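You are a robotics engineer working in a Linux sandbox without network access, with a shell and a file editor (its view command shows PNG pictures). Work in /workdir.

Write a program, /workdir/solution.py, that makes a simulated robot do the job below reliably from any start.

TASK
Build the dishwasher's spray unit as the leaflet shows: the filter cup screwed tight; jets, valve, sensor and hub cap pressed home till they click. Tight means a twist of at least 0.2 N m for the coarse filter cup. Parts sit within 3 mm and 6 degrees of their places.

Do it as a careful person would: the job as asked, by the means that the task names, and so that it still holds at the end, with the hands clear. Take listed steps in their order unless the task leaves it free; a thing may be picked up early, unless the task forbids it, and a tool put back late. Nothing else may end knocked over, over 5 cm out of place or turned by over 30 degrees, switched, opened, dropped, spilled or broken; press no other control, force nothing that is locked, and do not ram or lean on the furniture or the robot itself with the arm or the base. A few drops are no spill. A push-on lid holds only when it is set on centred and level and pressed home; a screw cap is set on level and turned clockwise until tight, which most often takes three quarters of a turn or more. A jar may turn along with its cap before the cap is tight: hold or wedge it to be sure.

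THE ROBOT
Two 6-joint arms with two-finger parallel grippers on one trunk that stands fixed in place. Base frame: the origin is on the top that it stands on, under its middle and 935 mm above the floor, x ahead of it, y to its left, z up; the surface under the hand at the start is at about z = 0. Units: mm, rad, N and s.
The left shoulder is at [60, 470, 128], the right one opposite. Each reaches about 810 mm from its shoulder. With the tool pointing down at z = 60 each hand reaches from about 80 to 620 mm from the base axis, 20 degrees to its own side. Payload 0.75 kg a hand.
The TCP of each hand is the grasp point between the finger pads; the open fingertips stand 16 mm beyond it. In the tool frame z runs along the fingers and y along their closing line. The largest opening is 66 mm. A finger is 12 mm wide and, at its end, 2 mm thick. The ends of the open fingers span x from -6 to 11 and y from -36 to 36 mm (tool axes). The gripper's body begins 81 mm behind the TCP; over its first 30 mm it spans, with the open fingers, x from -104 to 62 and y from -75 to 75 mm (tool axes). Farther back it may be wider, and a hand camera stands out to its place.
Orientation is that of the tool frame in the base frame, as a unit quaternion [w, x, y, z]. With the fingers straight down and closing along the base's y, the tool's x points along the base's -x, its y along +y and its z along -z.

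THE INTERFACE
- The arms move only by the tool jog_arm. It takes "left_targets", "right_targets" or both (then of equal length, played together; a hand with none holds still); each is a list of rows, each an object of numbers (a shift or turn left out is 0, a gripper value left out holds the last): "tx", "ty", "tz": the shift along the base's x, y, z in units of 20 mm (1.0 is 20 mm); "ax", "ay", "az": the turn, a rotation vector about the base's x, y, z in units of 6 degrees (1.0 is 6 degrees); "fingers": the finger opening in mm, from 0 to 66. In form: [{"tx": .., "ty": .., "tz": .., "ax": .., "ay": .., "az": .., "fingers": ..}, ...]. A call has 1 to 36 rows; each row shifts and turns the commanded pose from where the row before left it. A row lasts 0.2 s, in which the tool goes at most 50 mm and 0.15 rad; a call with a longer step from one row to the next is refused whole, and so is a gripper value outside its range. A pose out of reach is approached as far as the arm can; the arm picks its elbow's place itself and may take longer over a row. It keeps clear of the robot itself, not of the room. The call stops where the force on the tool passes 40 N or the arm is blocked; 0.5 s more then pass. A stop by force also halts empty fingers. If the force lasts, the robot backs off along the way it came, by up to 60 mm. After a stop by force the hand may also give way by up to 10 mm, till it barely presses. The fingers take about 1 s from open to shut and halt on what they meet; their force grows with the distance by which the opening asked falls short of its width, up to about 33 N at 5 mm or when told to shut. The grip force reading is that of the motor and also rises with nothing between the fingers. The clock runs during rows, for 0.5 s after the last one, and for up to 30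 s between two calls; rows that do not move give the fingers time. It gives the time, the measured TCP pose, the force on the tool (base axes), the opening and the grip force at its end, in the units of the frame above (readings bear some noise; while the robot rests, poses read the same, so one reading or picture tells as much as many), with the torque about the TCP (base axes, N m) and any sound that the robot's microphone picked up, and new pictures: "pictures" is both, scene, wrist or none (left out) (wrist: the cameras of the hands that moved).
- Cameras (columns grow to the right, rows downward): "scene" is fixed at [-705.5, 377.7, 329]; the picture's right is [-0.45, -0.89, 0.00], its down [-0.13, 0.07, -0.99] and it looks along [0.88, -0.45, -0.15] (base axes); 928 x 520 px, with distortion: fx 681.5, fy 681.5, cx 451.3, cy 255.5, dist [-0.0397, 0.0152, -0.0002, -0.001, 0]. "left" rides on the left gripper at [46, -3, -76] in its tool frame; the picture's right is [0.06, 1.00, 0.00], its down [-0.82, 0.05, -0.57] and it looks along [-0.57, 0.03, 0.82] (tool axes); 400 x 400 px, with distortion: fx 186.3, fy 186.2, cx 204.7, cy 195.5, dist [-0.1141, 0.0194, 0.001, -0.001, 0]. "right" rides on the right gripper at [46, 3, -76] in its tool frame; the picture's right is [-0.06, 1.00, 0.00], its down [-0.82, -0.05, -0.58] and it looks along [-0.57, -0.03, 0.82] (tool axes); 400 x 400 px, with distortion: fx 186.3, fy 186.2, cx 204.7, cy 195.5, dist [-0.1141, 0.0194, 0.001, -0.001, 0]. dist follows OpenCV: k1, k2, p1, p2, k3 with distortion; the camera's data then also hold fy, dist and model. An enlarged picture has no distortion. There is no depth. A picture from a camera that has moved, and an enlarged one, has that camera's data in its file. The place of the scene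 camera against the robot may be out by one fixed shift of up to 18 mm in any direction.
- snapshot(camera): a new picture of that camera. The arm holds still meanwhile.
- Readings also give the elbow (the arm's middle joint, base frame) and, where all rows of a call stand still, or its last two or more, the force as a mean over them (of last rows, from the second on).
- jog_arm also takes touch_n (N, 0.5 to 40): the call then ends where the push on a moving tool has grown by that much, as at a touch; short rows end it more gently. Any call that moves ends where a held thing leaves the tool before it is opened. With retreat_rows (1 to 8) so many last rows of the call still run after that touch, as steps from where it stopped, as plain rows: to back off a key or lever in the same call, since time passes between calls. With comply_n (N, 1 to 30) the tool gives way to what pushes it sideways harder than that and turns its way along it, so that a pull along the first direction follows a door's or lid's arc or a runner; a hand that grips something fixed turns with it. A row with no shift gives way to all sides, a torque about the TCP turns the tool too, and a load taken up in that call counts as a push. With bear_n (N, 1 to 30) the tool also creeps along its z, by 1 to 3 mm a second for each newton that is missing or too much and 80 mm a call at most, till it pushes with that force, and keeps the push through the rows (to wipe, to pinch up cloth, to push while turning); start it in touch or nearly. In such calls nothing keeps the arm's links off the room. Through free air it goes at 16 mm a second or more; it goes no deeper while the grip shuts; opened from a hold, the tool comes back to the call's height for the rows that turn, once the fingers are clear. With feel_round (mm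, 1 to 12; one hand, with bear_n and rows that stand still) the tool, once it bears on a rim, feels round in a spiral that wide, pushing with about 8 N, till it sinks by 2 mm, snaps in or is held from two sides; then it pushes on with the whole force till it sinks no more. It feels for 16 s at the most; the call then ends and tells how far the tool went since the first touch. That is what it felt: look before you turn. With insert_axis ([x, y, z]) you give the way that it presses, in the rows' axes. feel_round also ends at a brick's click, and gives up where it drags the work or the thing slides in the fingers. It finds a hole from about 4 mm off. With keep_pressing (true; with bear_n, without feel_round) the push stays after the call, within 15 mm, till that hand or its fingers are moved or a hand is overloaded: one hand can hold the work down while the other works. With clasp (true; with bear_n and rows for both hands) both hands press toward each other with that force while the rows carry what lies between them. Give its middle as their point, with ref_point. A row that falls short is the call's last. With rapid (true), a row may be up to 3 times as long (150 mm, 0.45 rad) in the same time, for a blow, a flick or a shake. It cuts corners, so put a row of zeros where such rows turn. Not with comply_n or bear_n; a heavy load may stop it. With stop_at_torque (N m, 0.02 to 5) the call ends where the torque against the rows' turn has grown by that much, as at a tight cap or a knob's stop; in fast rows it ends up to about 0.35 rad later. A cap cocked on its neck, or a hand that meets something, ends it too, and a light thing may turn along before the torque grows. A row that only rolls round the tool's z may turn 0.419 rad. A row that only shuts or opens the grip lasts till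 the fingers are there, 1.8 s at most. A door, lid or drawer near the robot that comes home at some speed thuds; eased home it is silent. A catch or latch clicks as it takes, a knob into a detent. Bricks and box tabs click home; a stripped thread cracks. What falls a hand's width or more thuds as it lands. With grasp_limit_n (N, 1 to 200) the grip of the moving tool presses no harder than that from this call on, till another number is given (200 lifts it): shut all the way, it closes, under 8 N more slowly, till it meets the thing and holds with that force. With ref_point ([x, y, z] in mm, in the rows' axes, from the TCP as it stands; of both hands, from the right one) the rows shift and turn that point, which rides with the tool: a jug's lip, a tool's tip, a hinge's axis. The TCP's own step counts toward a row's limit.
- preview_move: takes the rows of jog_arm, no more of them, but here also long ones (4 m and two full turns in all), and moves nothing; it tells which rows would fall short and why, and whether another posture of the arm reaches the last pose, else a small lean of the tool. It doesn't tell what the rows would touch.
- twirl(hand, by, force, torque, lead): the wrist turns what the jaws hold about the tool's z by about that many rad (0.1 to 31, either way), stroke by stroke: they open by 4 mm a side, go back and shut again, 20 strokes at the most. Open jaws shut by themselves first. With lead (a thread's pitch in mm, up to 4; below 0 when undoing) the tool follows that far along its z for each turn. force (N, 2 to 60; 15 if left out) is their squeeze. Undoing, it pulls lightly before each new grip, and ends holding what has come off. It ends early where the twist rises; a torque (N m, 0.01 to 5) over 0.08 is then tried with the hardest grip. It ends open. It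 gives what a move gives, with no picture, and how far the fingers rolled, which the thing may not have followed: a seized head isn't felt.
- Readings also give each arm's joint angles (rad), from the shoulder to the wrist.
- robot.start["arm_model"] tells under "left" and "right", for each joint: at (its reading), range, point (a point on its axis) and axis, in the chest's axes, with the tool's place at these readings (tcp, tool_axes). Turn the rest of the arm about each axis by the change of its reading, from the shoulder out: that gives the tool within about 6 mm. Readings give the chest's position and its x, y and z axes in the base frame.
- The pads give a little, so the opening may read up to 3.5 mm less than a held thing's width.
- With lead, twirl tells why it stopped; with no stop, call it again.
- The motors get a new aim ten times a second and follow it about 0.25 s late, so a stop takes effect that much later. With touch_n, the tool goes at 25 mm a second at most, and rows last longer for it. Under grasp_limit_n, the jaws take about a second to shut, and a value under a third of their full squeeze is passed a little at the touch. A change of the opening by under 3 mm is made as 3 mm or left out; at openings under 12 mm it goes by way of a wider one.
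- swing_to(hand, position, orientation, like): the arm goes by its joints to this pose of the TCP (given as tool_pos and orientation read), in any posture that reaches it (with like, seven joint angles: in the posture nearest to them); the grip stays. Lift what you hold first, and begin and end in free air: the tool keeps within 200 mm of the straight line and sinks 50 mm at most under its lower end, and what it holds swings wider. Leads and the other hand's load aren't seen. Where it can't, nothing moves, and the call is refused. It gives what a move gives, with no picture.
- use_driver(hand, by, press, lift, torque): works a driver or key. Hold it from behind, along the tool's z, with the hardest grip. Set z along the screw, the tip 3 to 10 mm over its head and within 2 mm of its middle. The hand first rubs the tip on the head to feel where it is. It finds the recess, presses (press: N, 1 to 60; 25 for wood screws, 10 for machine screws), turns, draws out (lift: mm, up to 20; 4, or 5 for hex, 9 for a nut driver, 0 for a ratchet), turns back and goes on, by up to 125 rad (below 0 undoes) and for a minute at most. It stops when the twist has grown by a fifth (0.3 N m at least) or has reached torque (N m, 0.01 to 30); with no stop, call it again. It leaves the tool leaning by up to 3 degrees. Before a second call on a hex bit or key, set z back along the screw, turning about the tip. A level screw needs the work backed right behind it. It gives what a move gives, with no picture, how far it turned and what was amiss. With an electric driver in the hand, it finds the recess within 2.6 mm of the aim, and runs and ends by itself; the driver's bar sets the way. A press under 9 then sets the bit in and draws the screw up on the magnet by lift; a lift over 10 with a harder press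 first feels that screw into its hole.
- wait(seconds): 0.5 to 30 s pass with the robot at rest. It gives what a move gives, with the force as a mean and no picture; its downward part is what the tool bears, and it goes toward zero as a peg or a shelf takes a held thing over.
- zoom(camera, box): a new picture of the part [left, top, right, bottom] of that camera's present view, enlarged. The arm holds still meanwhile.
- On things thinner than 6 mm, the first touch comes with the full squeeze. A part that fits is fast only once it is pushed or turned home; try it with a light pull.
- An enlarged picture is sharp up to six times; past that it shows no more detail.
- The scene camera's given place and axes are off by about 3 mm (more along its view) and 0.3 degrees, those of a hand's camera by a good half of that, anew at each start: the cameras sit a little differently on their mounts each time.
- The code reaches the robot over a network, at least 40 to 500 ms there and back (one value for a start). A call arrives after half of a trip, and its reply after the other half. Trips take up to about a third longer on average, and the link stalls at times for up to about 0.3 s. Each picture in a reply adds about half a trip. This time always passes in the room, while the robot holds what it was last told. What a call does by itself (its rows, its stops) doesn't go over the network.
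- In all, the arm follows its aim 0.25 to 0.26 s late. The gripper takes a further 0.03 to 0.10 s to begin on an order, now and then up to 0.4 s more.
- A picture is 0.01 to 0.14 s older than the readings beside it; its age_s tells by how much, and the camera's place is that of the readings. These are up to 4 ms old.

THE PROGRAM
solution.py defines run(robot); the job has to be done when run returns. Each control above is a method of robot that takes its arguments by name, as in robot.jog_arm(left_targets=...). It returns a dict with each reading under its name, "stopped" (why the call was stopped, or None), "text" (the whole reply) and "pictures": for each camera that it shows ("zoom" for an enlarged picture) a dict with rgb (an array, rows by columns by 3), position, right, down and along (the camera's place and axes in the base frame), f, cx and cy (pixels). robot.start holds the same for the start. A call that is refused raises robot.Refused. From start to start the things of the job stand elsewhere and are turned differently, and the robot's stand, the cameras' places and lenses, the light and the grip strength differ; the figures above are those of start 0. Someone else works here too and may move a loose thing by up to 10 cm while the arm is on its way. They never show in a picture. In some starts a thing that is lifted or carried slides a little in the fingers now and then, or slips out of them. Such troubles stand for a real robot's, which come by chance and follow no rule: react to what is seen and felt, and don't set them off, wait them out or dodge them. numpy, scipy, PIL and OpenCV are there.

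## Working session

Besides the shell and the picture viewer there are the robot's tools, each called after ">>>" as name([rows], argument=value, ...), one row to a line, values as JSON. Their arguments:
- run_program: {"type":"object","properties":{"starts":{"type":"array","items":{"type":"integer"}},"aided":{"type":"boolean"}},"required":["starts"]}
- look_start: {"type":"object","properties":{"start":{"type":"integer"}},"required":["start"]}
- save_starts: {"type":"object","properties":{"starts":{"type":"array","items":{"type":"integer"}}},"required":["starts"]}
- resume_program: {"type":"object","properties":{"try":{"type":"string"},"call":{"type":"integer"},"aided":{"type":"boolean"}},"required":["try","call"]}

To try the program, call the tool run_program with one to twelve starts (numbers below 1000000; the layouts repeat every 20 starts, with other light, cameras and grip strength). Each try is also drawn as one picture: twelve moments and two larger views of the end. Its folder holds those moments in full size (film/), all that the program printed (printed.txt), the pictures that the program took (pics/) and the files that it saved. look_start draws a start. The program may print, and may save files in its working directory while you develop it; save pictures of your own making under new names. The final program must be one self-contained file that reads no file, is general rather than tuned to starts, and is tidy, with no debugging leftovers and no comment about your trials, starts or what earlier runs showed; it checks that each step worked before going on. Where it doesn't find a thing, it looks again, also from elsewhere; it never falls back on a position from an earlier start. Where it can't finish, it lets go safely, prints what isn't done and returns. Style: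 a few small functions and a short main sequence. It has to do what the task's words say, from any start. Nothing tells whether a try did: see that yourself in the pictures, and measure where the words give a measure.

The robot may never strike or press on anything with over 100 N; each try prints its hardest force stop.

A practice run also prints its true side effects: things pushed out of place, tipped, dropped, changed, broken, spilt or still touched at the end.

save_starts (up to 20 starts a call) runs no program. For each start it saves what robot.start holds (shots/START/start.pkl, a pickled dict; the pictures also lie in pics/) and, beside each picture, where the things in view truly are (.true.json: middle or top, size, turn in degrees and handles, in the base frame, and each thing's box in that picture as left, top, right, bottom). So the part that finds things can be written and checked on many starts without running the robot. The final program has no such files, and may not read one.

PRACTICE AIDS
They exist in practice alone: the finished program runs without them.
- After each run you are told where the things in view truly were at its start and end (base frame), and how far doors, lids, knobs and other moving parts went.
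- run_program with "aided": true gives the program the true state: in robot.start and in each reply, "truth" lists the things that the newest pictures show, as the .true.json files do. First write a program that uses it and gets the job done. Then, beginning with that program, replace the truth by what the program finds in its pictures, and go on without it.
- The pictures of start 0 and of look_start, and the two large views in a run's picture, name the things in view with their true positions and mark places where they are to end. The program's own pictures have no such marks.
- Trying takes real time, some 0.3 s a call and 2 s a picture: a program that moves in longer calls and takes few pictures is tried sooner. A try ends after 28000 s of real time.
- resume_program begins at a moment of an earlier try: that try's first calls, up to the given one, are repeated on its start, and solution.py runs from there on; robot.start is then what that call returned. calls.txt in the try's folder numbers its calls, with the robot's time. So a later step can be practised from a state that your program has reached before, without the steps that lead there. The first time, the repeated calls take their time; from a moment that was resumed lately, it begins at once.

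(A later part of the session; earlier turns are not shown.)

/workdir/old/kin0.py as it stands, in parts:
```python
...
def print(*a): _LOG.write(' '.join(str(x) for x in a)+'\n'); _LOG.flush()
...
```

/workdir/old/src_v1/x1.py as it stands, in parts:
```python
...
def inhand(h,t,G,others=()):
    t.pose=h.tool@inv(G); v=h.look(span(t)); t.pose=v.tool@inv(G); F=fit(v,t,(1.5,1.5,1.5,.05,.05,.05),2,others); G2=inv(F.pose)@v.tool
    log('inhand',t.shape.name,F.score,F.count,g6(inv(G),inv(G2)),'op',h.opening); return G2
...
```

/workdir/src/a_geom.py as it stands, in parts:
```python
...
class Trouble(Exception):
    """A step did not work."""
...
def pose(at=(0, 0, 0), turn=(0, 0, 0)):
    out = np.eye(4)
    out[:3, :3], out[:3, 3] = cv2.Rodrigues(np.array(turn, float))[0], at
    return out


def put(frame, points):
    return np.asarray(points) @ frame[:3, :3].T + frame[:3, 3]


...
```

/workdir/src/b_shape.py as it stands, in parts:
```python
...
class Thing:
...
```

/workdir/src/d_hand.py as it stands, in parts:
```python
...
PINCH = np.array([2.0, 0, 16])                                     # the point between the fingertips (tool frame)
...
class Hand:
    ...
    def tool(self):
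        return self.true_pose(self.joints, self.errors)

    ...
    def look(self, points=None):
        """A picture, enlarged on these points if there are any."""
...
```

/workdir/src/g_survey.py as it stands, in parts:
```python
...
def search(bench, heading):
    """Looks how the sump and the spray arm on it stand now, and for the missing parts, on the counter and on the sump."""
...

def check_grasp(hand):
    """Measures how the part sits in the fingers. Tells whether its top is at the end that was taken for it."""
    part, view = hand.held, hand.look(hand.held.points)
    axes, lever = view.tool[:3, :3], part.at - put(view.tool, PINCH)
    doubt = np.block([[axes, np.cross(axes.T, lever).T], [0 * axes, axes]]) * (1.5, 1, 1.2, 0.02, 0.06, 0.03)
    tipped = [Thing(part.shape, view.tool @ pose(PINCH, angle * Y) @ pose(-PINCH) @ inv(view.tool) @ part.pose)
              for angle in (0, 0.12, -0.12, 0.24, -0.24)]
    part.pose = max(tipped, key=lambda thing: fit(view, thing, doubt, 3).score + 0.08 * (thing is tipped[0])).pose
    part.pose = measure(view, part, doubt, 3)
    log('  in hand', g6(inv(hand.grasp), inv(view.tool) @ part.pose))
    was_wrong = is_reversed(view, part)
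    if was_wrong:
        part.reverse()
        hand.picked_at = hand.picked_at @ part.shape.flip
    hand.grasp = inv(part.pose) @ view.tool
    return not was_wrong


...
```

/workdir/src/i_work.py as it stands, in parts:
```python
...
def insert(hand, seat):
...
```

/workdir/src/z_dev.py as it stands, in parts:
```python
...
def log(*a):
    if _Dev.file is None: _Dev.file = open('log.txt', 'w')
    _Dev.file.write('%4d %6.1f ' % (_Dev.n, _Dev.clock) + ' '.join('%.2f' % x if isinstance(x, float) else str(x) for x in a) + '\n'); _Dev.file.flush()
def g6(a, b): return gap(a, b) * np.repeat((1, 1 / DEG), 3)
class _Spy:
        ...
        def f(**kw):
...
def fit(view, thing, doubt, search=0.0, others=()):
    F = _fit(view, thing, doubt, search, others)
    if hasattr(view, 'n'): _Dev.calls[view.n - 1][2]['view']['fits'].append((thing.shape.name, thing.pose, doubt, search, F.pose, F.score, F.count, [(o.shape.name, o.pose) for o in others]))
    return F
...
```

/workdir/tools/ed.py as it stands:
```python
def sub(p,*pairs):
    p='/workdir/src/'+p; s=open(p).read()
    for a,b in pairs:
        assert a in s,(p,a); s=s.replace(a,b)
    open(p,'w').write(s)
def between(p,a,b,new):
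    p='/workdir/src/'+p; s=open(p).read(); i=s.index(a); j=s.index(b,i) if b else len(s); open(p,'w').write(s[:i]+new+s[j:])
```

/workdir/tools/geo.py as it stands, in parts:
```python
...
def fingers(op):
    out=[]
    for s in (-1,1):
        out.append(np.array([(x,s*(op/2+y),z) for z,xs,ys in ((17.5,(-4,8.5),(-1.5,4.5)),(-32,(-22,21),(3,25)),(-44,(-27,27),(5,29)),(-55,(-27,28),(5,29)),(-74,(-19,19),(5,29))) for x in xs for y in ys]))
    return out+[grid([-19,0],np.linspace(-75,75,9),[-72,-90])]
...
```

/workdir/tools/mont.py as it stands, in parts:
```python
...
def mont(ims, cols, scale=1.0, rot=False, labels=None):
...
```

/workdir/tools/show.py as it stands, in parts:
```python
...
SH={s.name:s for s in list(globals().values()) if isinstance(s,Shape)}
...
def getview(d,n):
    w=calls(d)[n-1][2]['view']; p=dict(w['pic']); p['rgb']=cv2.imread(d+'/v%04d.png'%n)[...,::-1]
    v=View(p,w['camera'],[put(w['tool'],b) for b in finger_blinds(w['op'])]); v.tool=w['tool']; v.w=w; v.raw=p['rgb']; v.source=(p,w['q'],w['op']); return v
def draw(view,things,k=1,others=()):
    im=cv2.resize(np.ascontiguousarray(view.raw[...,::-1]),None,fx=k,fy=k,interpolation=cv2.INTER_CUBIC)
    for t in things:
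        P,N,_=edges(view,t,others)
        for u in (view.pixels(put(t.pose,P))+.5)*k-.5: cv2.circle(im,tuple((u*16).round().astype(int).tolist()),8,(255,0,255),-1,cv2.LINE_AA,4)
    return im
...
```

```bash
cd /workdir && ./rg 027_start27 66 160 'cand' 150 | head -90
```

```text
72 sightings ['l79', 'r86', 'r86', 'r87', 'r87', 'r88', 'r89', 'r88', 'r89', 'r89', 'r86', 'r89', 'l90', 'l89', 'l87', 'l88', 'l89']
72 sump [295.9 -94.6 0 0 0 -89.3] [array([-0.8, 0.1, -0.7, 1.8, 1.9, -1.9]), array([-0.1, -0.2, 0.2, 0.6, -0.5, 5.6])]
72 found 18 []
72 === step cpu 47
72 plan sensor 5.85 (295,93,115) > L39 > seat-64
74 see sensor 0.79 80 [0 0 0.9 0 0 0 ]
74 disc sensor [1.4] [] facing 0.87 
79 at grasp [-0.4 0 -0.4 0.1 0 -0.2]
80 grip 18.50 31.80
82 see sensor 0.69 48 [0.2 0.5 -0.6 -0.1 0 0 ]
82 in hand [0.7 0.4 0.2 0.1 -0.1 0 ]
82 disc sensor [1.4 1.5] [] facing 0.97 
82 plan sensor 1.53 L39 > seat-64
84 see sensor 0.84 49 [0.6 -0.2 -1.1 1.8 4.5 0.1]
84 in hand [2.8 0 3.4 0 8.9 0 ]
84 disc sensor [1.4 1.5 2.1] [] facing 0.99 
85 see sump 0.92 95 [0.3 0 0.8 0 0 0 ]
86 close sump 0.85 42 [-0.4 -0.3 -0.1 0 0 0 ]
90 above [-0.2 -0.3 0.7 0 -0.1 0 ]
91 lower 3.80 [-0.4 1.2 5 0.1 -0.1 0.1] [-1.0, 2.0, -0.4]
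92 push 3 [-0.9 0.7 4.9 0 0.1 0 ] [0.3, -1.0, 1.0] [0 0 0.] [0.6, 0.2, 0.5]
93 push 6 [-1.7 1.4 4.4 0.2 0.3 0 ] [0.4, -0.5, 4.4] [0 0 0.] [0.2, -0.5, -0.4]
94 push 9 [-1.7 1.4 4.3 0.2 0.3 0 ] [0.0, 0.6, 7.6] [0 0 0.] [0.0, -0.6, 0.4]
95 push 12 [-1.7 1.3 4.3 0.2 0.3 0.2] [-0.7, -0.5, 10.6] [0 0 0.] [0.7, -0.1, 0.3]
96 push 15 [-1.8 1.3 4.2 0.2 0.3 0.1] [0.0, -2.7, 14.4] [0 0 0.] [0.3, -0.2, 0.8]
97 push 18 [-1.9 1.2 4.2 0.2 0.3 0.1] [1.0, -2.0, 16.9] [0 0 0.] [-0.1, 0.1, -0.3]
98 push 21 [-1.9 1.2 4.1 0.2 0.3 0.1] [1.9, -5.9, 20.1] [0 0 0.] [0.4, 0.0, 0.6]
99 push 24 [-2 1 4 0.1 0.3 0 ] [1.9, -3.0, 20.9] [0 0 0.] [-0.8, 1.1, 0.3]
100 push 27 [-2 1 3.9 0.1 0.3 0 ] [3.0, -7.1, 26.1] [0 0 0.] [0.2, 0.9, -0.9]
101 push 30 [-2.1 0.9 3.9 0.1 0.3 -0.1] [1.8, -2.5, 25.6] [0 0 0.] [0.2, 0.4, 0.1]
102 push 33 [-2.2 0.9 3.8 0.1 0.3 -0.1] [5.2, -9.9, 29.7] [0 0 0.] [1.0, 0.1, 1.0]
104 see sensor 0.85 49 [-0.2 -0.1 0.5 0.1 0.4 0 ]
104 in hand [0.1 0.2 -0.5 0 -0.4 0 ]
104 disc sensor [1.4 1.5 2.1 2.3] [] facing 0.99 
105 see sump 0.74 110 [-0.5 0.6 0.2 0 0.1 0 ]
106 close sump 0.59 60 [-0.8 -1.2 -0.5 0 0 0 ]
108 see sensor 0.89 49 [-0.9 0.5 -0.2 1 2.2 0 ]
108 in hand [-1 -0.1 -0.4 0.1 -2.4 0 ]
108 disc sensor [1.4 1.5 2.1 2.3 2.2] [] facing 0.99 
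109 see sump 0.88 96 [0.4 -0.4 0.5 0 0 0 ]
110 close sump 0.71 40 [-0.5 -0.3 0.2 0 0 0 ]
112 above [0.1 -0.2 -0.7 0 0.1 0 ]
113 lower 3.80 [0.7 1.2 4.7 0 -0.1 0.4] [-0.7, 2.6, -1.2]
114 push 3 [0 1.8 4.4 0.2 0.1 0.4] [-1.0, 1.9, 2.1] [0 0 0.] [-0.8, -0.3, 0.4]
115 push 6 [-0.1 1.5 4.3 0.3 0 0.1] [0.0, 0.1, 4.7] [0 0 0.] [-0.9, 0.1, -0.9]
116 push 9 [-0.1 1.5 4.2 0.2 0 0.2] [0.1, 1.6, 7.4] [0 0 0.] [-0.3, -0.9, -0.2]
117 push 12 [-0.1 1.5 4.2 0.3 0.1 0.1] [0.6, 1.5, 9.9] [0 0 0.] [-0.4, 0.1, -0.7]
118 push 15 [-0.2 1.5 4.2 0.4 0 0 ] [-0.1, -2.6, 15.5] [0 0 0.] [0.5, 0.1, -1.2]
119 push 18 [-0.2 1.5 4.1 0.3 0 -0.1] [0.4, -1.6, 16.8] [0 0 0.] [-0.6, 0.5, -0.5]
120 push 21 [-0.1 1.4 4.1 0.3 0.2 0.2] [1.8, -2.9, 20.2] [0 0 0.] [-0.1, -0.3, 0.9]
121 push 24 [-0.2 1.4 4 0.3 0.1 0.1] [1.6, -2.3, 21.8] [0 0 0.] [-1.6, 0.0, 0.0]
122 push 27 [-0.3 1.3 3.9 0.3 0.1 0 ] [3.0, -7.3, 28.0] [0 0 0.] [-0.1, 0.4, 1.1]
123 push 30 [-0.3 1.3 3.9 0.3 0.1 -0.1] [2.6, -5.5, 29.5] [0 0 0.] [-0.6, -0.2, 1.0]
124 push 33 [-0.4 1.1 4 0.2 0.1 0 ] [4.0, -8.7, 31.8] [0 0 0.] [0.2, 0.8, -0.7]
126 see sensor 0.87 49 [-0.4 0.1 -0.2 1.4 3.3 0 ]
126 in hand [1.2 0.1 0.9 0.1 3.2 0 ]
126 disc sensor [1.4 1.5 2.1 2.3 2.2 2.3] [] facing 0.99 
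127 see sump 0.79 97 [0.2 -0.4 1.1 0 0 0.1]
128 close sump 0.72 36 [-0.3 0 -0.1 0 0 0 ]
131 FITTED sensor False 0.38 80 [0 0 0 -5.6 -1 -0.1] guide 0.69 74 [-0.7 -0.2 0.5]
131 === step cpu 50
134 see sump 0.70 118 [-0.5 0.6 0.2 -0.1 0 -0.1]
135 close sump 0.32 63 [1.4 0.4 0.1 0 0 0 ]
136 lean 0.21 [0 -0.1 2.7 6.1 -6.1 0 ]
142 above [0.4 0.8 0.3 0.2 -0.1 0 ]
143 lower 2.80 [-0.1 0 2 -0.1 0 0 ] [2.1, 3.0, 1.0]
144 push 3 [0.1 0.1 1.9 0 0 0 ] [1.5, 1.8, 0.6] [0 0 0.] [-0.1, -0.2, -0.3]
145 push 6 [-0.6 -0.7 -1.3 -0.1 0.1 0 ] [1.2, 2.0, 2.2] [0 0 0.1] [0.7, 0.9, 0.0]
146 push 6 [-0.3 -0.3 -1.9 0 0 0 ] [1.6, 1.3, 2.3] [0 0 0.1] [0.4, -0.2, -0.3]
147 push 9 [-0.5 -0.5 -2.5 -0.2 0.2 0 ] [-3.2, -4.9, 4.4] [-0.1 -0.2 -0.1] [1.2, 0.3, 0.9]
148 push 12 [-0.2 -0.3 -2.7 -0.1 0 0 ] [2.5, 3.1, 13.5] [-0.1 -0.3 -0.2] [2.5, -1.1, 1.1]
149 push 15 [-0.4 -0.4 -2.7 -0.1 0.1 0 ] [-1.2, -1.0, 12.2] [-0.2 -0.4 -0.2] [2.1, -0.2, 1.7]
150 push 18 [-0.4 -0.4 -2.7 0 0 0 ] [-1.0, 0.0, 15.1] [-0.2 -0.4 -0.3] [1.6, 0.4, 0.4]
151 push 21 [-0.4 -0.3 -2.7 0 0 0 ] [-0.4, 0.5, 20.1] [-0.3 -0.4 -0.3] [1.5, -0.2, 0.9]
152 push 24 [-0.5 -0.5 -2.7 0 0 0 ] [-2.5, -3.3, 20.0] [-0.3 -0.4 -0.3] [1.1, 0.1, -0.1]
153 push 27 [-0.5 -0.4 -2.7 0 0 0.1] [-2.2, -4.0, 21.5] [-0.3 -0.4 -0.3] [0.4, 0.0, -0.3]
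154 push 30 [-0.5 -0.4 -2.7 0 0 0.1] [-0.4, -1.0, 27.0] [-0.3 -0.4 -0.3] [0.7, -0.6, 0.0]
155 push 33 [-0.5 -0.4 -2.8 0 0 0.1] [1.4, 1.4, 33.7] [-0.3 -0.4 -0.2] [0.1, -0.4, 0.0]
156 push 36 [-0.5 -0.4 -2.8 0 0 0.1] [-1.3, -1.9, 32.9] [-0.4 -0.4 -0.2] [-0.5, -0.1, -1.6]
159 PRESSED sensor False -2.58 8.00 0.22 77 [0.1 -0.1 0 9.3 -7.9 -0.5] guide 0.33 58 [0.9 1.8 0 ]
159 TROUBLE the sensor is not home
```

```bash
cd /workdir && cat tools/show.py | head -40 && python3 tools/show.py k=0.6 '027_start27:' 82 84 86 104 106 126 131 136 159
```

```text
"""show.py RUN n n ... : montage of logged views with their fits -> tmp/a.png"""
import sys,glob,pickle
sys.path.insert(0,'/workdir/tools'); from mont import mont
for f in sorted(glob.glob('/workdir/src/[a-w]_*.py')): exec(compile(open(f).read(),f,'exec'))
np.set_printoptions(precision=2,suppress=True,linewidth=200)
SH={s.name:s for s in list(globals().values()) if isinstance(s,Shape)}
def rundir(r): return sorted(glob.glob('/workdir/runs/%s'%r) or glob.glob('/workdir/runs/*_start%s'%r))[-1]
_C={}
def calls(d):
    if d not in _C: _C[d]=pickle.load(open(d+'/calls.pkl','rb'))
    return _C[d]
def getview(d,n):
    w=calls(d)[n-1][2]['view']; p=dict(w['pic']); p['rgb']=cv2.imread(d+'/v%04d.png'%n)[...,::-1]
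    v=View(p,w['camera'],[put(w['tool'],b) for b in finger_blinds(w['op'])]); v.tool=w['tool']; v.w=w; v.raw=p['rgb']; v.source=(p,w['q'],w['op']); return v
def draw(view,things,k=1,others=()):
    im=cv2.resize(np.ascontiguousarray(view.raw[...,::-1]),None,fx=k,fy=k,interpolation=cv2.INTER_CUBIC)
    for t in things:
        P,N,_=edges(view,t,others)
        for u in (view.pixels(put(t.pose,P))+.5)*k-.5: cv2.circle(im,tuple((u*16).round().astype(int).tolist()),8,(255,0,255),-1,cv2.LINE_AA,4)
    return im
if __name__=='__main__':
    ims=[];lab=[];k=1
    for a in sys.argv[1:]:
        if a.startswith('k='): k=float(a[2:]); continue
        if a.endswith(':'): d=rundir(a[:-1]); continue
        lo,hi=(a.split('-')*2)[:2]
        for n in range(int(lo),min(int(hi),len(calls(d)))+1):
            if 'view' not in calls(d)[n-1][2]: continue
            v=getview(d,n); best={}
            for f in v.w['fits']:
                key=(f[0],tuple((f[4][:3,3]/40).round()))
                if key not in best or f[5]>=best[key][5]-.02 or f is v.w['fits'][-1]: best[key]=f
            ims.append(draw(v,[Thing(SH[f[0]],f[4]) for f in best.values() if f[5]>.3 or len(best)<4],k,[Thing(SH[a],b) for f in v.w['fits'][-1:] for a,b in f[7]])); lab.append('%s:%d '%(d.split('start')[-1],n)+' '.join('%.2f'%f[5] for f in list(best.values())[:5]))
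    cv2.imwrite('/workdir/tmp/a.png',mont(ims,min(len(ims),int(4.01/k)),labels=lab))
```

View /workdir/tmp/a.png

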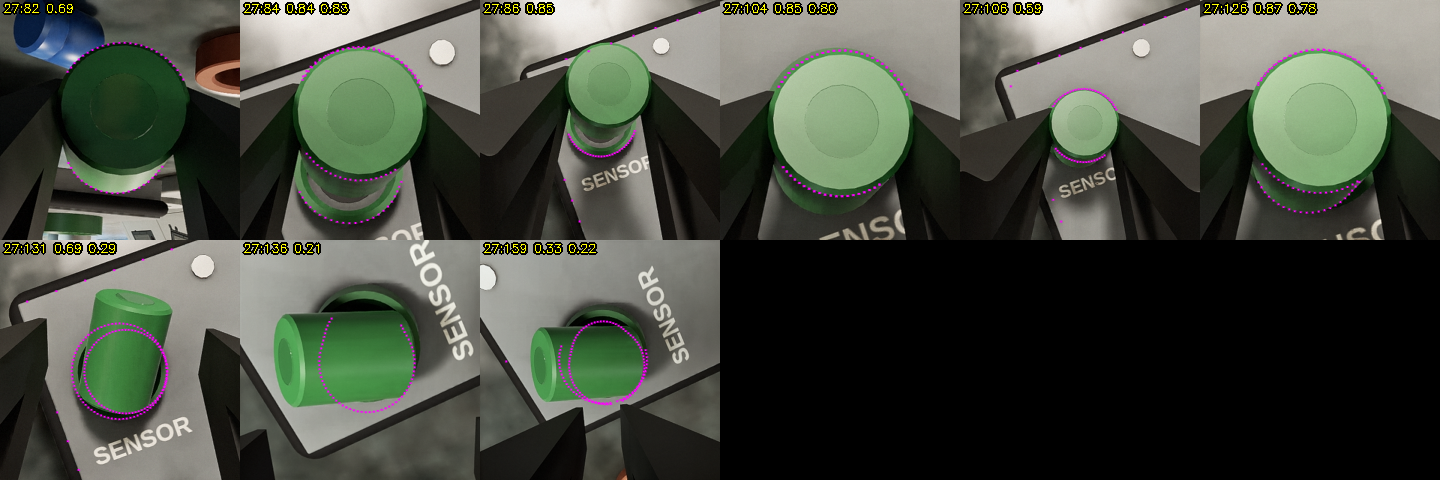

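```bash
cd /workdir && cat > tools/inhand.py <<'EOF'
"""inhand.py GLOB [thr] : large in-hand corrections"""
import sys,glob,re
import numpy as np
thr=float(sys.argv[2]) if len(sys.argv)>2 else 4; tot=0
for d in sorted(glob.glob('/workdir/runs/'+sys.argv[1])):
    prev=''; ctx=''; out=[]
    for l in open(d+'/log.txt'):
        w=l.split()
        if len(w)>2 and w[2] in('grip','push','plan'): ctx=w[2]
        if 'in hand' in l:
            v=np.array([float(x) for x in re.search(r'\[(.*)\]',l).group(1).split()]); tot+=1
            if abs(v[3:]).max()>thr or abs(v[:3]).max()>thr*.6:
                m=re.search(r'see (.*) (\d\.\d\d) ',prev); out.append('%s %s/%s %s %s'%(w[0],m.group(1),ctx,m.group(2),' '.join('%g'%x for x in v)))
        prev=l
    print(d.split('/')[-1],'; '.join(out))
print(tot)
EOF
python3 tools/inhand.py '02[67]*'
```

```text
026_start26 
026_start27 
026_start28 
026_start29 
026_start30 
026_start31 
026_start32 
026_start33 
026_start34 
026_start35 
027_start26 134 valve/plan 0.91 2.5 0.2 0.6 -0.4 7.2 -0.2; 204 filter cup/grip 0.72 -2.1 0.7 -2.6 -0.2 -4.1 -0.5; 206 filter cup/plan 0.76 5 -0.6 6.9 0.5 9.9 0.3
027_start27 84 sensor/plan 0.84 2.8 -0 3.4 0 8.9 -0
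027_start28 157 strainer/plan 0.83 -0.7 0 4.6 -0.7 0.7 -0; 186 filter cup/plan 0.66 1.2 0.5 2.5 -0.1 0.8 -0.6; 672 wash jet/grip 0.73 1.1 -0.5 -2 -0.1 -5.3 0.2
027_start29 
027_start30 115 valve/plan 0.97 2.4 0.8 1.1 -2.2 7.7 -1.4; 289 hub seal/push 0.83 4.1 0 -1 -0.3 14.4 -0.3
027_start31 285 hub seal/push 0.78 -0.6 -0.3 -0.4 0.8 -7.5 0.9; 354 drive jet/grip 0.62 -0.3 -0.1 2.5 0 0.1 -0.4
027_start32 359 wash jet/grip 0.80 -0.1 0.4 -0.9 -0 4.5 0.1
027_start33 237 filter cup/plan 0.56 -4.4 0.1 0.4 0 -4.9 0.1
027_start34 260 hub seal/push 0.79 3.4 0 -0.5 -0 9.1 0.2; 494 wash jet/grip 0.65 0.2 0.4 1.4 0.9 11.8 1.4
027_start35 180 strainer/plan 0.76 -0.7 0.4 5.4 0 0.2 0.4
354
```

```bash
cd /workdir && ./rg 027_start26 130 150 'cand|disc' 100 | cut -c1-70 | paste -sd'|'; echo; ./rg 027_start30 113 135 'cand|disc' 100 | cut -c1-60 | paste -sd'|'; echo;  ./rg 027_start34 494 506 'cand|disc' 100 | cut -c1-60 | paste -sd'|'; python3 tools/show.py k=0.6 '027_start26:' 132 134 204 206 '027_start30:' 113 115 '027_start28:' 672 157 '027_start32:' 359  '027_start34:' 494 260 '027_start33:' 237
```

```text
131 see valve 0.95 44 [0.4 -0.2 -0.4 -0.2 0.2 0.1]|131 in hand [0.1 0.3 0.4 0 -0.2 -0.1]|131 plan valve 0.47 R20 > seat-64|134 see valve 0.91 44 [-0.9 0.6 0.3 0.5 0.1 0 ]|134 in hand [2.5 0.2 0.6 -0.4 7.2 -0.2]|135 see sump 0.84 154 [-0.7 0.4 0 0.1 0.1 0.2]|136 close sump 0.96 38 [0.4 0.1 0.4 0 0 0 ]|139 above [-0.1 -0.3 -0.1 -0.1 -0.1 0.2]|140 lower 3.80 [-0.2 0.2 4.6 0.2 0 0.2] [-0.7, 1.9, -0.8]|141 push 3 [-0.2 0.3 4.6 0.2 0 0.2] [1.1, 2.0, 2.5] [0 0 0.] [-0.1, 0.|142 push 6 [-0.3 0.2 4.5 0.2 0 0.3] [-0.4, 1.9, 3.7] [0 0 0.] [0.0, 0.|143 push 9 [-1.3 0.4 4.4 0.1 0 0.2] [-0.1, 0.4, 7.5] [0 0 0.] [0.4, -0|144 push 12 [-1.3 0.4 4.1 0 0.1 0.2] [-1.6, 0.7, 7.0] [0 0 0.] [-0.5, |145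 push 15 [-1.3 0.5 2.9 0.1 0 0.2] [0.5, 2.8, 11.6] [0 0 0.] [0.4, 0|146 * jog_arm heard: snap|146 push 18 [-1.4 0.7 0.1 0 0 0.1] [1.3, 2.9, 10.1] [0 0 0.] [-0.8, -0|150 FITTED valve True 0.76 80 [0.1 -0.1 0.3 -1.1 -3.1 -0.2] guide 0.91|150 === step cpu 67|150 plan filter tube 0.46 (330,-268,up) > R0 > seat82

113 see valve 0.94 43 [0.4 -0.3 -0.6 -0.1 0.1 0 ]|113 in hand [0 0.4 0.7 0 -0.1 0 ]|113 plan valve 0.41 R20 > seat-64|115 see valve 0.97 45 [-0.9 -0.3 -0.3 2 6.2 0.3]|115 in hand [2.4 0.8 1.1 -2.2 7.7 -1.4]|116 see sump 0.88 199 [-0.1 -2 -0.3 -0.2 -0.2 -0.2]|117 close sump 0.99 39 [-0.4 0.1 0.5 0 0 0 ]|119 above [-0.2 0.2 0.7 0 0.1 0.2]|120 lower 3.80 [0.6 -0.4 3.6 0.2 -0.2 -0.1] [0.1, -1.7, -2.7|121 push 3 [0.6 -0.4 3.6 0.1 -0.2 -0.1] [0.9, -0.9, 0.9] [0 |122 push 6 [0.6 -0.4 3.6 0.1 -0.2 -0.1] [1.0, -0.6, 2.4] [0 |123 push 9 [0.7 -0.3 3.5 0.1 -0.1 0.1] [0.5, 0.6, 8.8] [0.1 |124 push 12 [0.7 -0.3 3.5 0.2 0 0 ] [0.4, -0.8, 10.5] [0.1 0|125 push 15 [0.7 -0.4 2.4 0 0 0 ] [0.0, -0.6, 12.2] [0.1 0 0|126 push 18 [0.8 -0.1 0.7 -0.3 0.1 -0.2] [0.7, -0.1, 13.4] [|127 * jog_arm heard: snap|127 push 21 [0.6 -0.1 -0.4 -0.1 0.1 -0.2] [-0.1, 1.6, 19.4] |131 FITTED valve True 0.89 80 [-0.1 0.3 0.4 3.9 1.5 0 ] guid|131 === step cpu 56|131 plan filter tube 0.41 (331,-270,up) > R0 > seat82|133 see filter tube 0.72 362 [0 0 2.4 0.1 -0.1 0 ]|135 at grasp [-0.3 0.3 0 0 0 -0.3]

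494 see wash jet 0.65 62 [-0.8 0 1.5 0.8 1.8 -1.7]|494 in hand [0.2 0.4 1.4 0.9 11.8 1.4]|494 plan wash jet 0.97 R33 > seat-120|497 see spray arm 0.82 92 [0.8 -0.1 -1.6 -0.7 0.4 0 ]|498 close spray arm 0.81 148 [0.1 0.6 1.3 0.1 0 0 ]|501 prop left [0.2 -0.7 -1.9 -0.1 -0.1 -0.2]|503 see wash jet 0.67 64 [0.1 -0.1 -0.1 -0.4 -0.3 -0.2]|503 in hand [-0.1 -0.1 0.1 0.3 0.1 0.5]|504 see spray arm 0.96 36 [0.2 0.1 0 0.2 0.1 0.6]|505 close spray arm 0.92 110 [0 0.7 0.4 0 0 0 ]
```

View /workdir/tmp/a.png

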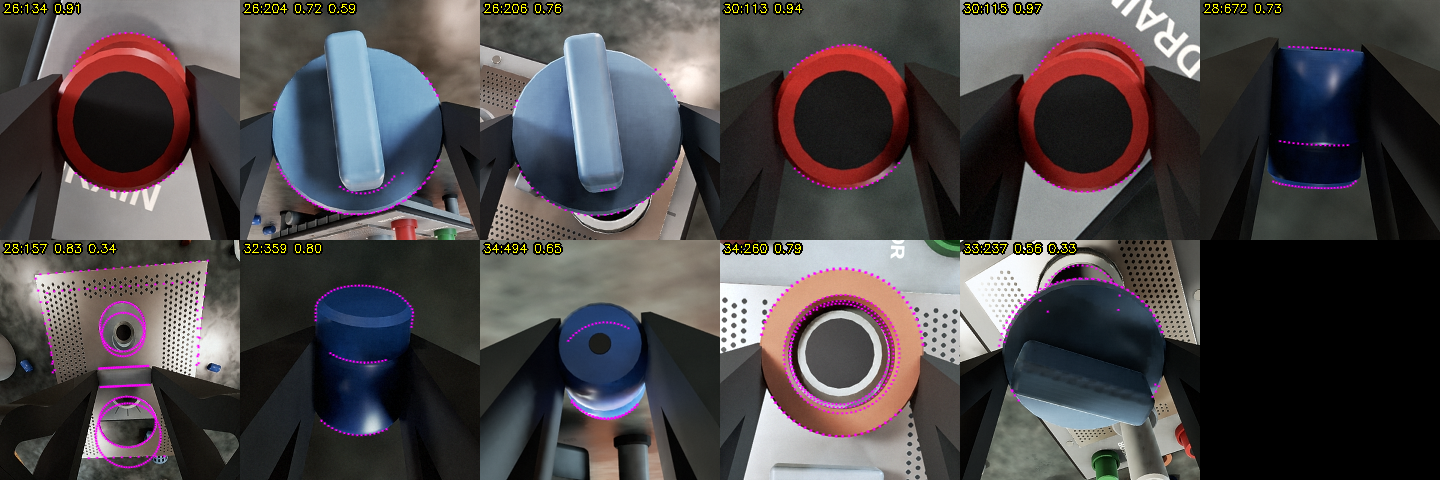

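```bash
cd /workdir
cat > tools/regrasp.py <<'EOF'
"""regrasp.py GLOB : redo the in-hand checks offline with the present in_hand()"""
import sys,re; sys.path.insert(0,'/workdir/tools')
from cp import *
ims=[];lab=[];allv={}
for d in sorted(glob.glob('/workdir/runs/'+sys.argv[1])):
    ctx=''; G=None; out=[]
    for l in open(d+'/log.txt'):
        w=l.split()
        if len(w)>2 and w[2] in('grip','push','plan','lower'): ctx=w[2]
        if 'in hand' not in l: continue
        n=int(w[0]); v=getview(d,n); f=v.w['fits'][0]; sh=SH[f[0]]; old=inv(v.tool)@f[1]
        if ctx=='grip' or G is None: G=old
        if G[:3,2]@old[:3,2]<0: G=G@sh.flip
        others=[Thing(SH[a],b) for a,b in v.w['fits'][-1][7]]
        F=show.in_hand(v,Thing(sh,v.tool@G),others,ctx in('push','lower'))
        c=g6(G,inv(v.tool)@F.pose); G=inv(v.tool)@F.pose; allv.setdefault((sh.name,ctx),[]).append(np.r_[c,F.score])
        if abs(c[3:]).max()>3 or abs(c[:3]).max()>2.4 or F.score<.52:
            out.append('%d %s/%s %.2f %s'%(n,sh.name,ctx,F.score,' '.join('%.1f'%x for x in c))); ims.append(draw(v,[Thing(sh,F.pose)],.5,others)); lab.append('%s:%d %.2f'%(d[-2:],n,F.score))
    if out: print(d.split('/')[-1],'; '.join(out))
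for k,x in sorted(allv.items()): print(k,len(x),'rms',np.sqrt(np.mean(np.square(x),0))[:6].round(1),'min score %.2f'%np.min(x,0)[6])
if ims: cv2.imwrite('/workdir/tmp/a.png',mont(ims[:21],min(len(ims),7),labels=lab[:21]))
EOF
python3 - <<'EOF'
import sys; sys.path.insert(0,'tools')
from ed import *
between('src/g_survey.py','def check_grasp(hand):',"    log('  in hand'",'''def in_hand(view, part, others, was_pushed):
    """The fit of a held part. It may have slid, but it counts as tipped only where a push or a poor fit speaks for that."""
    axes, lever, fits = view.tool[:3, :3], part.at - put(view.tool, PINCH), []
    doubt = np.block([[axes, np.cross(axes.T, lever).T], [0 * axes, axes]]) * (1.5, 1, 1.2, 0.01, 0.015, 0.015)
    for angle, reach in [(0, 0)] + [(angle, 3) for angle in (0, 0.08, -0.08, 0.16, -0.16, 0.24, -0.24)]:
        start = view.tool @ pose(PINCH, angle * Y) @ pose(-PINCH) @ inv(view.tool) @ part.pose
        fits.append(fit(view, Thing(part.shape, start), doubt, reach, others))
    straight = fits[fits[1].score > fits[0].score + 0.05]
    is_tipped = (was_pushed or straight.score < 0.45) and max(fits).score > straight.score + 0.12
    return max(fits) if is_tipped else straight


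def check_grasp(hand, was_pushed=False):
    """Measures how the part sits in the fingers. Tells whether its top is at the end that was taken for it."""
    part, view = hand.held, hand.look(hand.held.points)
    found = in_hand(view, part, hand.bench.besides(part), was_pushed)
    log('see', part.shape.name, found.score, found.count)
    if found.score < 0.3:
        raise Trouble('the %s is not as it was in the fingers' % part.shape.name)
    part.pose = found.pose
''')
EOF
sed -n '/def check_grasp/,/return not/p' src/g_survey.py; time python3 tools/regrasp.py '027*'
```

```text
def check_grasp(hand):
    """Measures how the part sits in the fingers. Tells whether its top is at the end that was taken for it."""
    part, view = hand.held, hand.look(hand.held.points)
    axes, lever = view.tool[:3, :3], part.at - put(view.tool, PINCH)
    doubt = np.block([[axes, np.cross(axes.T, lever).T], [0 * axes, axes]]) * (1.5, 1, 1.2, 0.02, 0.06, 0.03)
    tipped = [Thing(part.shape, view.tool @ pose(PINCH, angle * Y) @ pose(-PINCH) @ inv(view.tool) @ part.pose)
              for angle in (0, 0.12, -0.12, 0.24, -0.24)]
    part.pose = max(tipped, key=lambda thing: fit(view, thing, doubt, 3).score + 0.08 * (thing is tipped[0])).pose
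    part.pose = measure(view, part, doubt, 3)
    log('  in hand', g6(inv(hand.grasp), inv(view.tool) @ part.pose))
    was_wrong = is_reversed(view, part)
    if was_wrong:
        part.reverse()
        hand.picked_at = hand.picked_at @ part.shape.flip
    hand.grasp = inv(part.pose) @ view.tool
    return not was_wrongTraceback (most recent call last):
  File "<stdin>", line 3, in <module>
  File "/workdir/tools/ed.py", line 7, in between
    p='/workdir/src/'+p; s=open(p).read(); i=s.index(a); j=s.index(b,i) if b else len(s); open(p,'w').write(s[:i]+new+s[j:])
                           ~~~~^^^
FileNotFoundError: [Errno 2] No such file or directory: '/workdir/src/src/g_survey.py'
Traceback (most recent call last):
  File "/workdir/tools/regrasp.py", line 15, in <module>
    F=show.in_hand(v,Thing(sh,v.tool@G),others,ctx in('push','lower'))
      ^^^^^^^^^^^^
AttributeError: module 'show' has no attribute 'in_hand'

real	0m0.720s
user	0m0.732s
sys	0m0.092s
```

View /workdir/tmp/a.png

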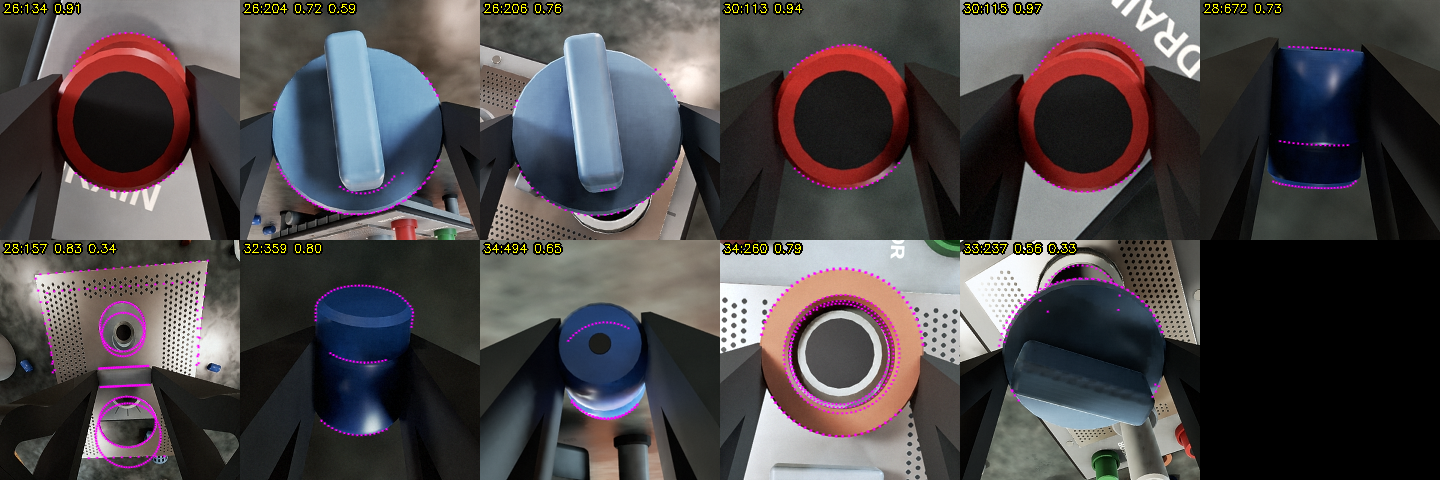

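```bash
cd /workdir && python3 - <<'EOF'
import sys; sys.path.insert(0,'tools')
from ed import *
between('g_survey.py','def check_grasp(hand):',"    log('  in hand'",'''def in_hand(view, part, others, was_pushed):
    """The fit of a held part. It may have slid, but it counts as tipped only where a push or a poor fit speaks for that."""
    axes, lever, fits = view.tool[:3, :3], part.at - put(view.tool, PINCH), []
    doubt = np.block([[axes, np.cross(axes.T, lever).T], [0 * axes, axes]]) * (1.5, 1, 1.2, 0.01, 0.015, 0.015)
    for angle, reach in [(0, 0)] + [(angle, 3) for angle in (0, 0.08, -0.08, 0.16, -0.16, 0.24, -0.24)]:
        start = view.tool @ pose(PINCH, angle * Y) @ pose(-PINCH) @ inv(view.tool) @ part.pose
        fits.append(fit(view, Thing(part.shape, start), doubt, reach, others))
    straight = fits[int(fits[1].score > fits[0].score + 0.05)]
    is_tipped = (was_pushed or straight.score < 0.45) and max(fits).score > straight.score + 0.12
    return max(fits) if is_tipped else straight


def check_grasp(hand, was_pushed=False):
    """Measures how the part sits in the fingers. Tells whether its top is at the end that was taken for it."""
    part, view = hand.held, hand.look(hand.held.points)
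    found = in_hand(view, part, hand.bench.besides(part), was_pushed)
    log('see', part.shape.name, found.score, found.count)
    if found.score < 0.3:
        raise Trouble('the %s is not as it was in the fingers' % part.shape.name)
    part.pose = found.pose
''')
EOF
time python3 tools/regrasp.py '027*'
```

```text
027_start26 288 hub seal/push 0.56 -1.6 0.4 -2.2 -0.0 -14.2 -0.1; 650 wash jet/grip 0.48 -0.8 0.3 0.9 -0.0 0.4 0.0
027_start27 108 sensor/push 0.87 4.4 -0.0 4.9 -0.0 13.5 -0.0
027_start28 157 strainer/plan 0.83 -0.7 0.0 4.6 -0.6 0.6 0.0
027_start30 289 hub seal/push 0.83 4.1 0.0 -0.9 -0.1 14.3 -0.1
027_start31 82 sensor/grip 0.48 0.4 0.1 0.5 -0.2 0.2 -0.5; 354 drive jet/grip 0.62 -0.3 -0.1 2.5 0.0 0.0 -0.3; 386 wash jet/grip 0.40 0.6 0.6 0.2 0.1 -0.0 -0.2; 631 wash jet/plan 0.52 0.0 0.1 -0.0 0.1 -0.0 0.0
027_start32 344 wash jet/grip 0.51 -0.0 0.1 0.9 -0.2 1.4 -0.4
027_start33 237 filter cup/plan 0.57 -4.0 0.1 0.4 0.0 -4.5 0.1; 513 wash jet/grip 0.40 0.4 -0.0 0.6 -0.1 0.0 0.2; 515 wash jet/plan 0.45 0.3 0.3 -0.4 0.0 -0.0 0.0
027_start34 260 hub seal/push 0.85 2.9 0.1 -1.5 -0.1 1.3 -0.1; 424 wash jet/plan 0.50 -0.1 0.0 0.1 -0.1 0.1 -0.1; 523 wash jet/push 0.61 0.0 0.2 -2.8 0.0 -4.9 0.1; 700 wash jet/grip 0.68 1.0 0.2 2.5 0.1 1.0 0.3
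027_start35 180 strainer/plan 0.76 -0.7 0.4 5.4 -0.0 0.2 0.4
('bearing ring', 'grip') 9 rms [0.6 0.3 0.4 0.1 0.2 0.1] min score 0.72
('bearing ring', 'plan') 9 rms [0.  0.  0.1 0.1 0.1 0.1] min score 0.70
('drive jet', 'grip') 16 rms [0.6 0.4 1.1 0.1 0.4 0.2] min score 0.54
('drive jet', 'plan') 16 rms [0.3 0.1 0.4 0.1 0.4 0.2] min score 0.53
('filter cup', 'grip') 9 rms [0.5 0.3 0.5 0.1 0.3 0.1] min score 0.57
('filter cup', 'plan') 9 rms [1.4 0.1 0.7 0.1 1.5 0.1] min score 0.52
('filter tube', 'grip') 9 rms [0.7 0.4 0.8 0.1 0.5 0.1] min score 0.74
('filter tube', 'plan') 9 rms [0.  0.1 0.  0.1 0.  0.1] min score 0.69
('hub cap', 'grip') 6 rms [0.7 0.3 0.5 0.1 0.4 0.1] min score 0.67
('hub cap', 'plan') 6 rms [0.1 0.  0.1 0.1 0.1 0.1] min score 0.67
('hub seal', 'grip') 10 rms [0.7 0.3 0.9 0.3 0.4 0.2] min score 0.71
('hub seal', 'plan') 10 rms [0.2 0.  0.2 0.2 0.4 0.2] min score 0.70
('hub seal', 'push') 10 rms [1.7 0.1 1.  0.2 6.4 0.2] min score 0.52
('sensor', 'grip') 14 rms [0.7 0.3 0.6 0.1 0.2 0.2] min score 0.48
('sensor', 'plan') 14 rms [0.1 0.1 0.6 0.1 0.3 0.2] min score 0.75
('sensor', 'push') 3 rms [2.5 0.1 2.8 0.2 7.8 0.4] min score 0.75
('spray arm', 'grip') 6 rms [0.3 0.1 0.7 0.1 0.3 0.1] min score 0.62
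('spray arm', 'plan') 6 rms [0.  0.1 0.1 0.1 0.  0.1] min score 0.61
('strainer', 'grip') 9 rms [0.3 0.2 0.5 0.1 0.1 0.1] min score 0.80
('strainer', 'plan') 9 rms [0.4 0.2 2.4 0.2 0.3 0.2] min score 0.67
('thrust ring', 'grip') 6 rms [0.6 0.3 0.8 0.1 0.3 0.1] min score 0.78
('thrust ring', 'plan') 6 rms [0.1 0.  0.2 0.1 0.1 0.1] min score 0.66
('valve', 'grip') 9 rms [0.4 0.3 0.5 0.1 0.2 0. ] min score 0.94
('valve', 'plan') 9 rms [0.3 0.1 0.4 0.1 0.4 0.1] min score 0.60
('wash jet', 'grip') 68 rms [0.6 0.4 0.9 0.1 0.4 0.2] min score 0.40
('wash jet', 'plan') 65 rms [0.2 0.1 0.4 0.1 0.3 0.1] min score 0.45
('wash jet', 'push') 2 rms [0.  0.2 2.  0.  3.5 0.1] min score 0.58
real	1m45.278s
user	1m44.994s
sys	0m1.772s
```

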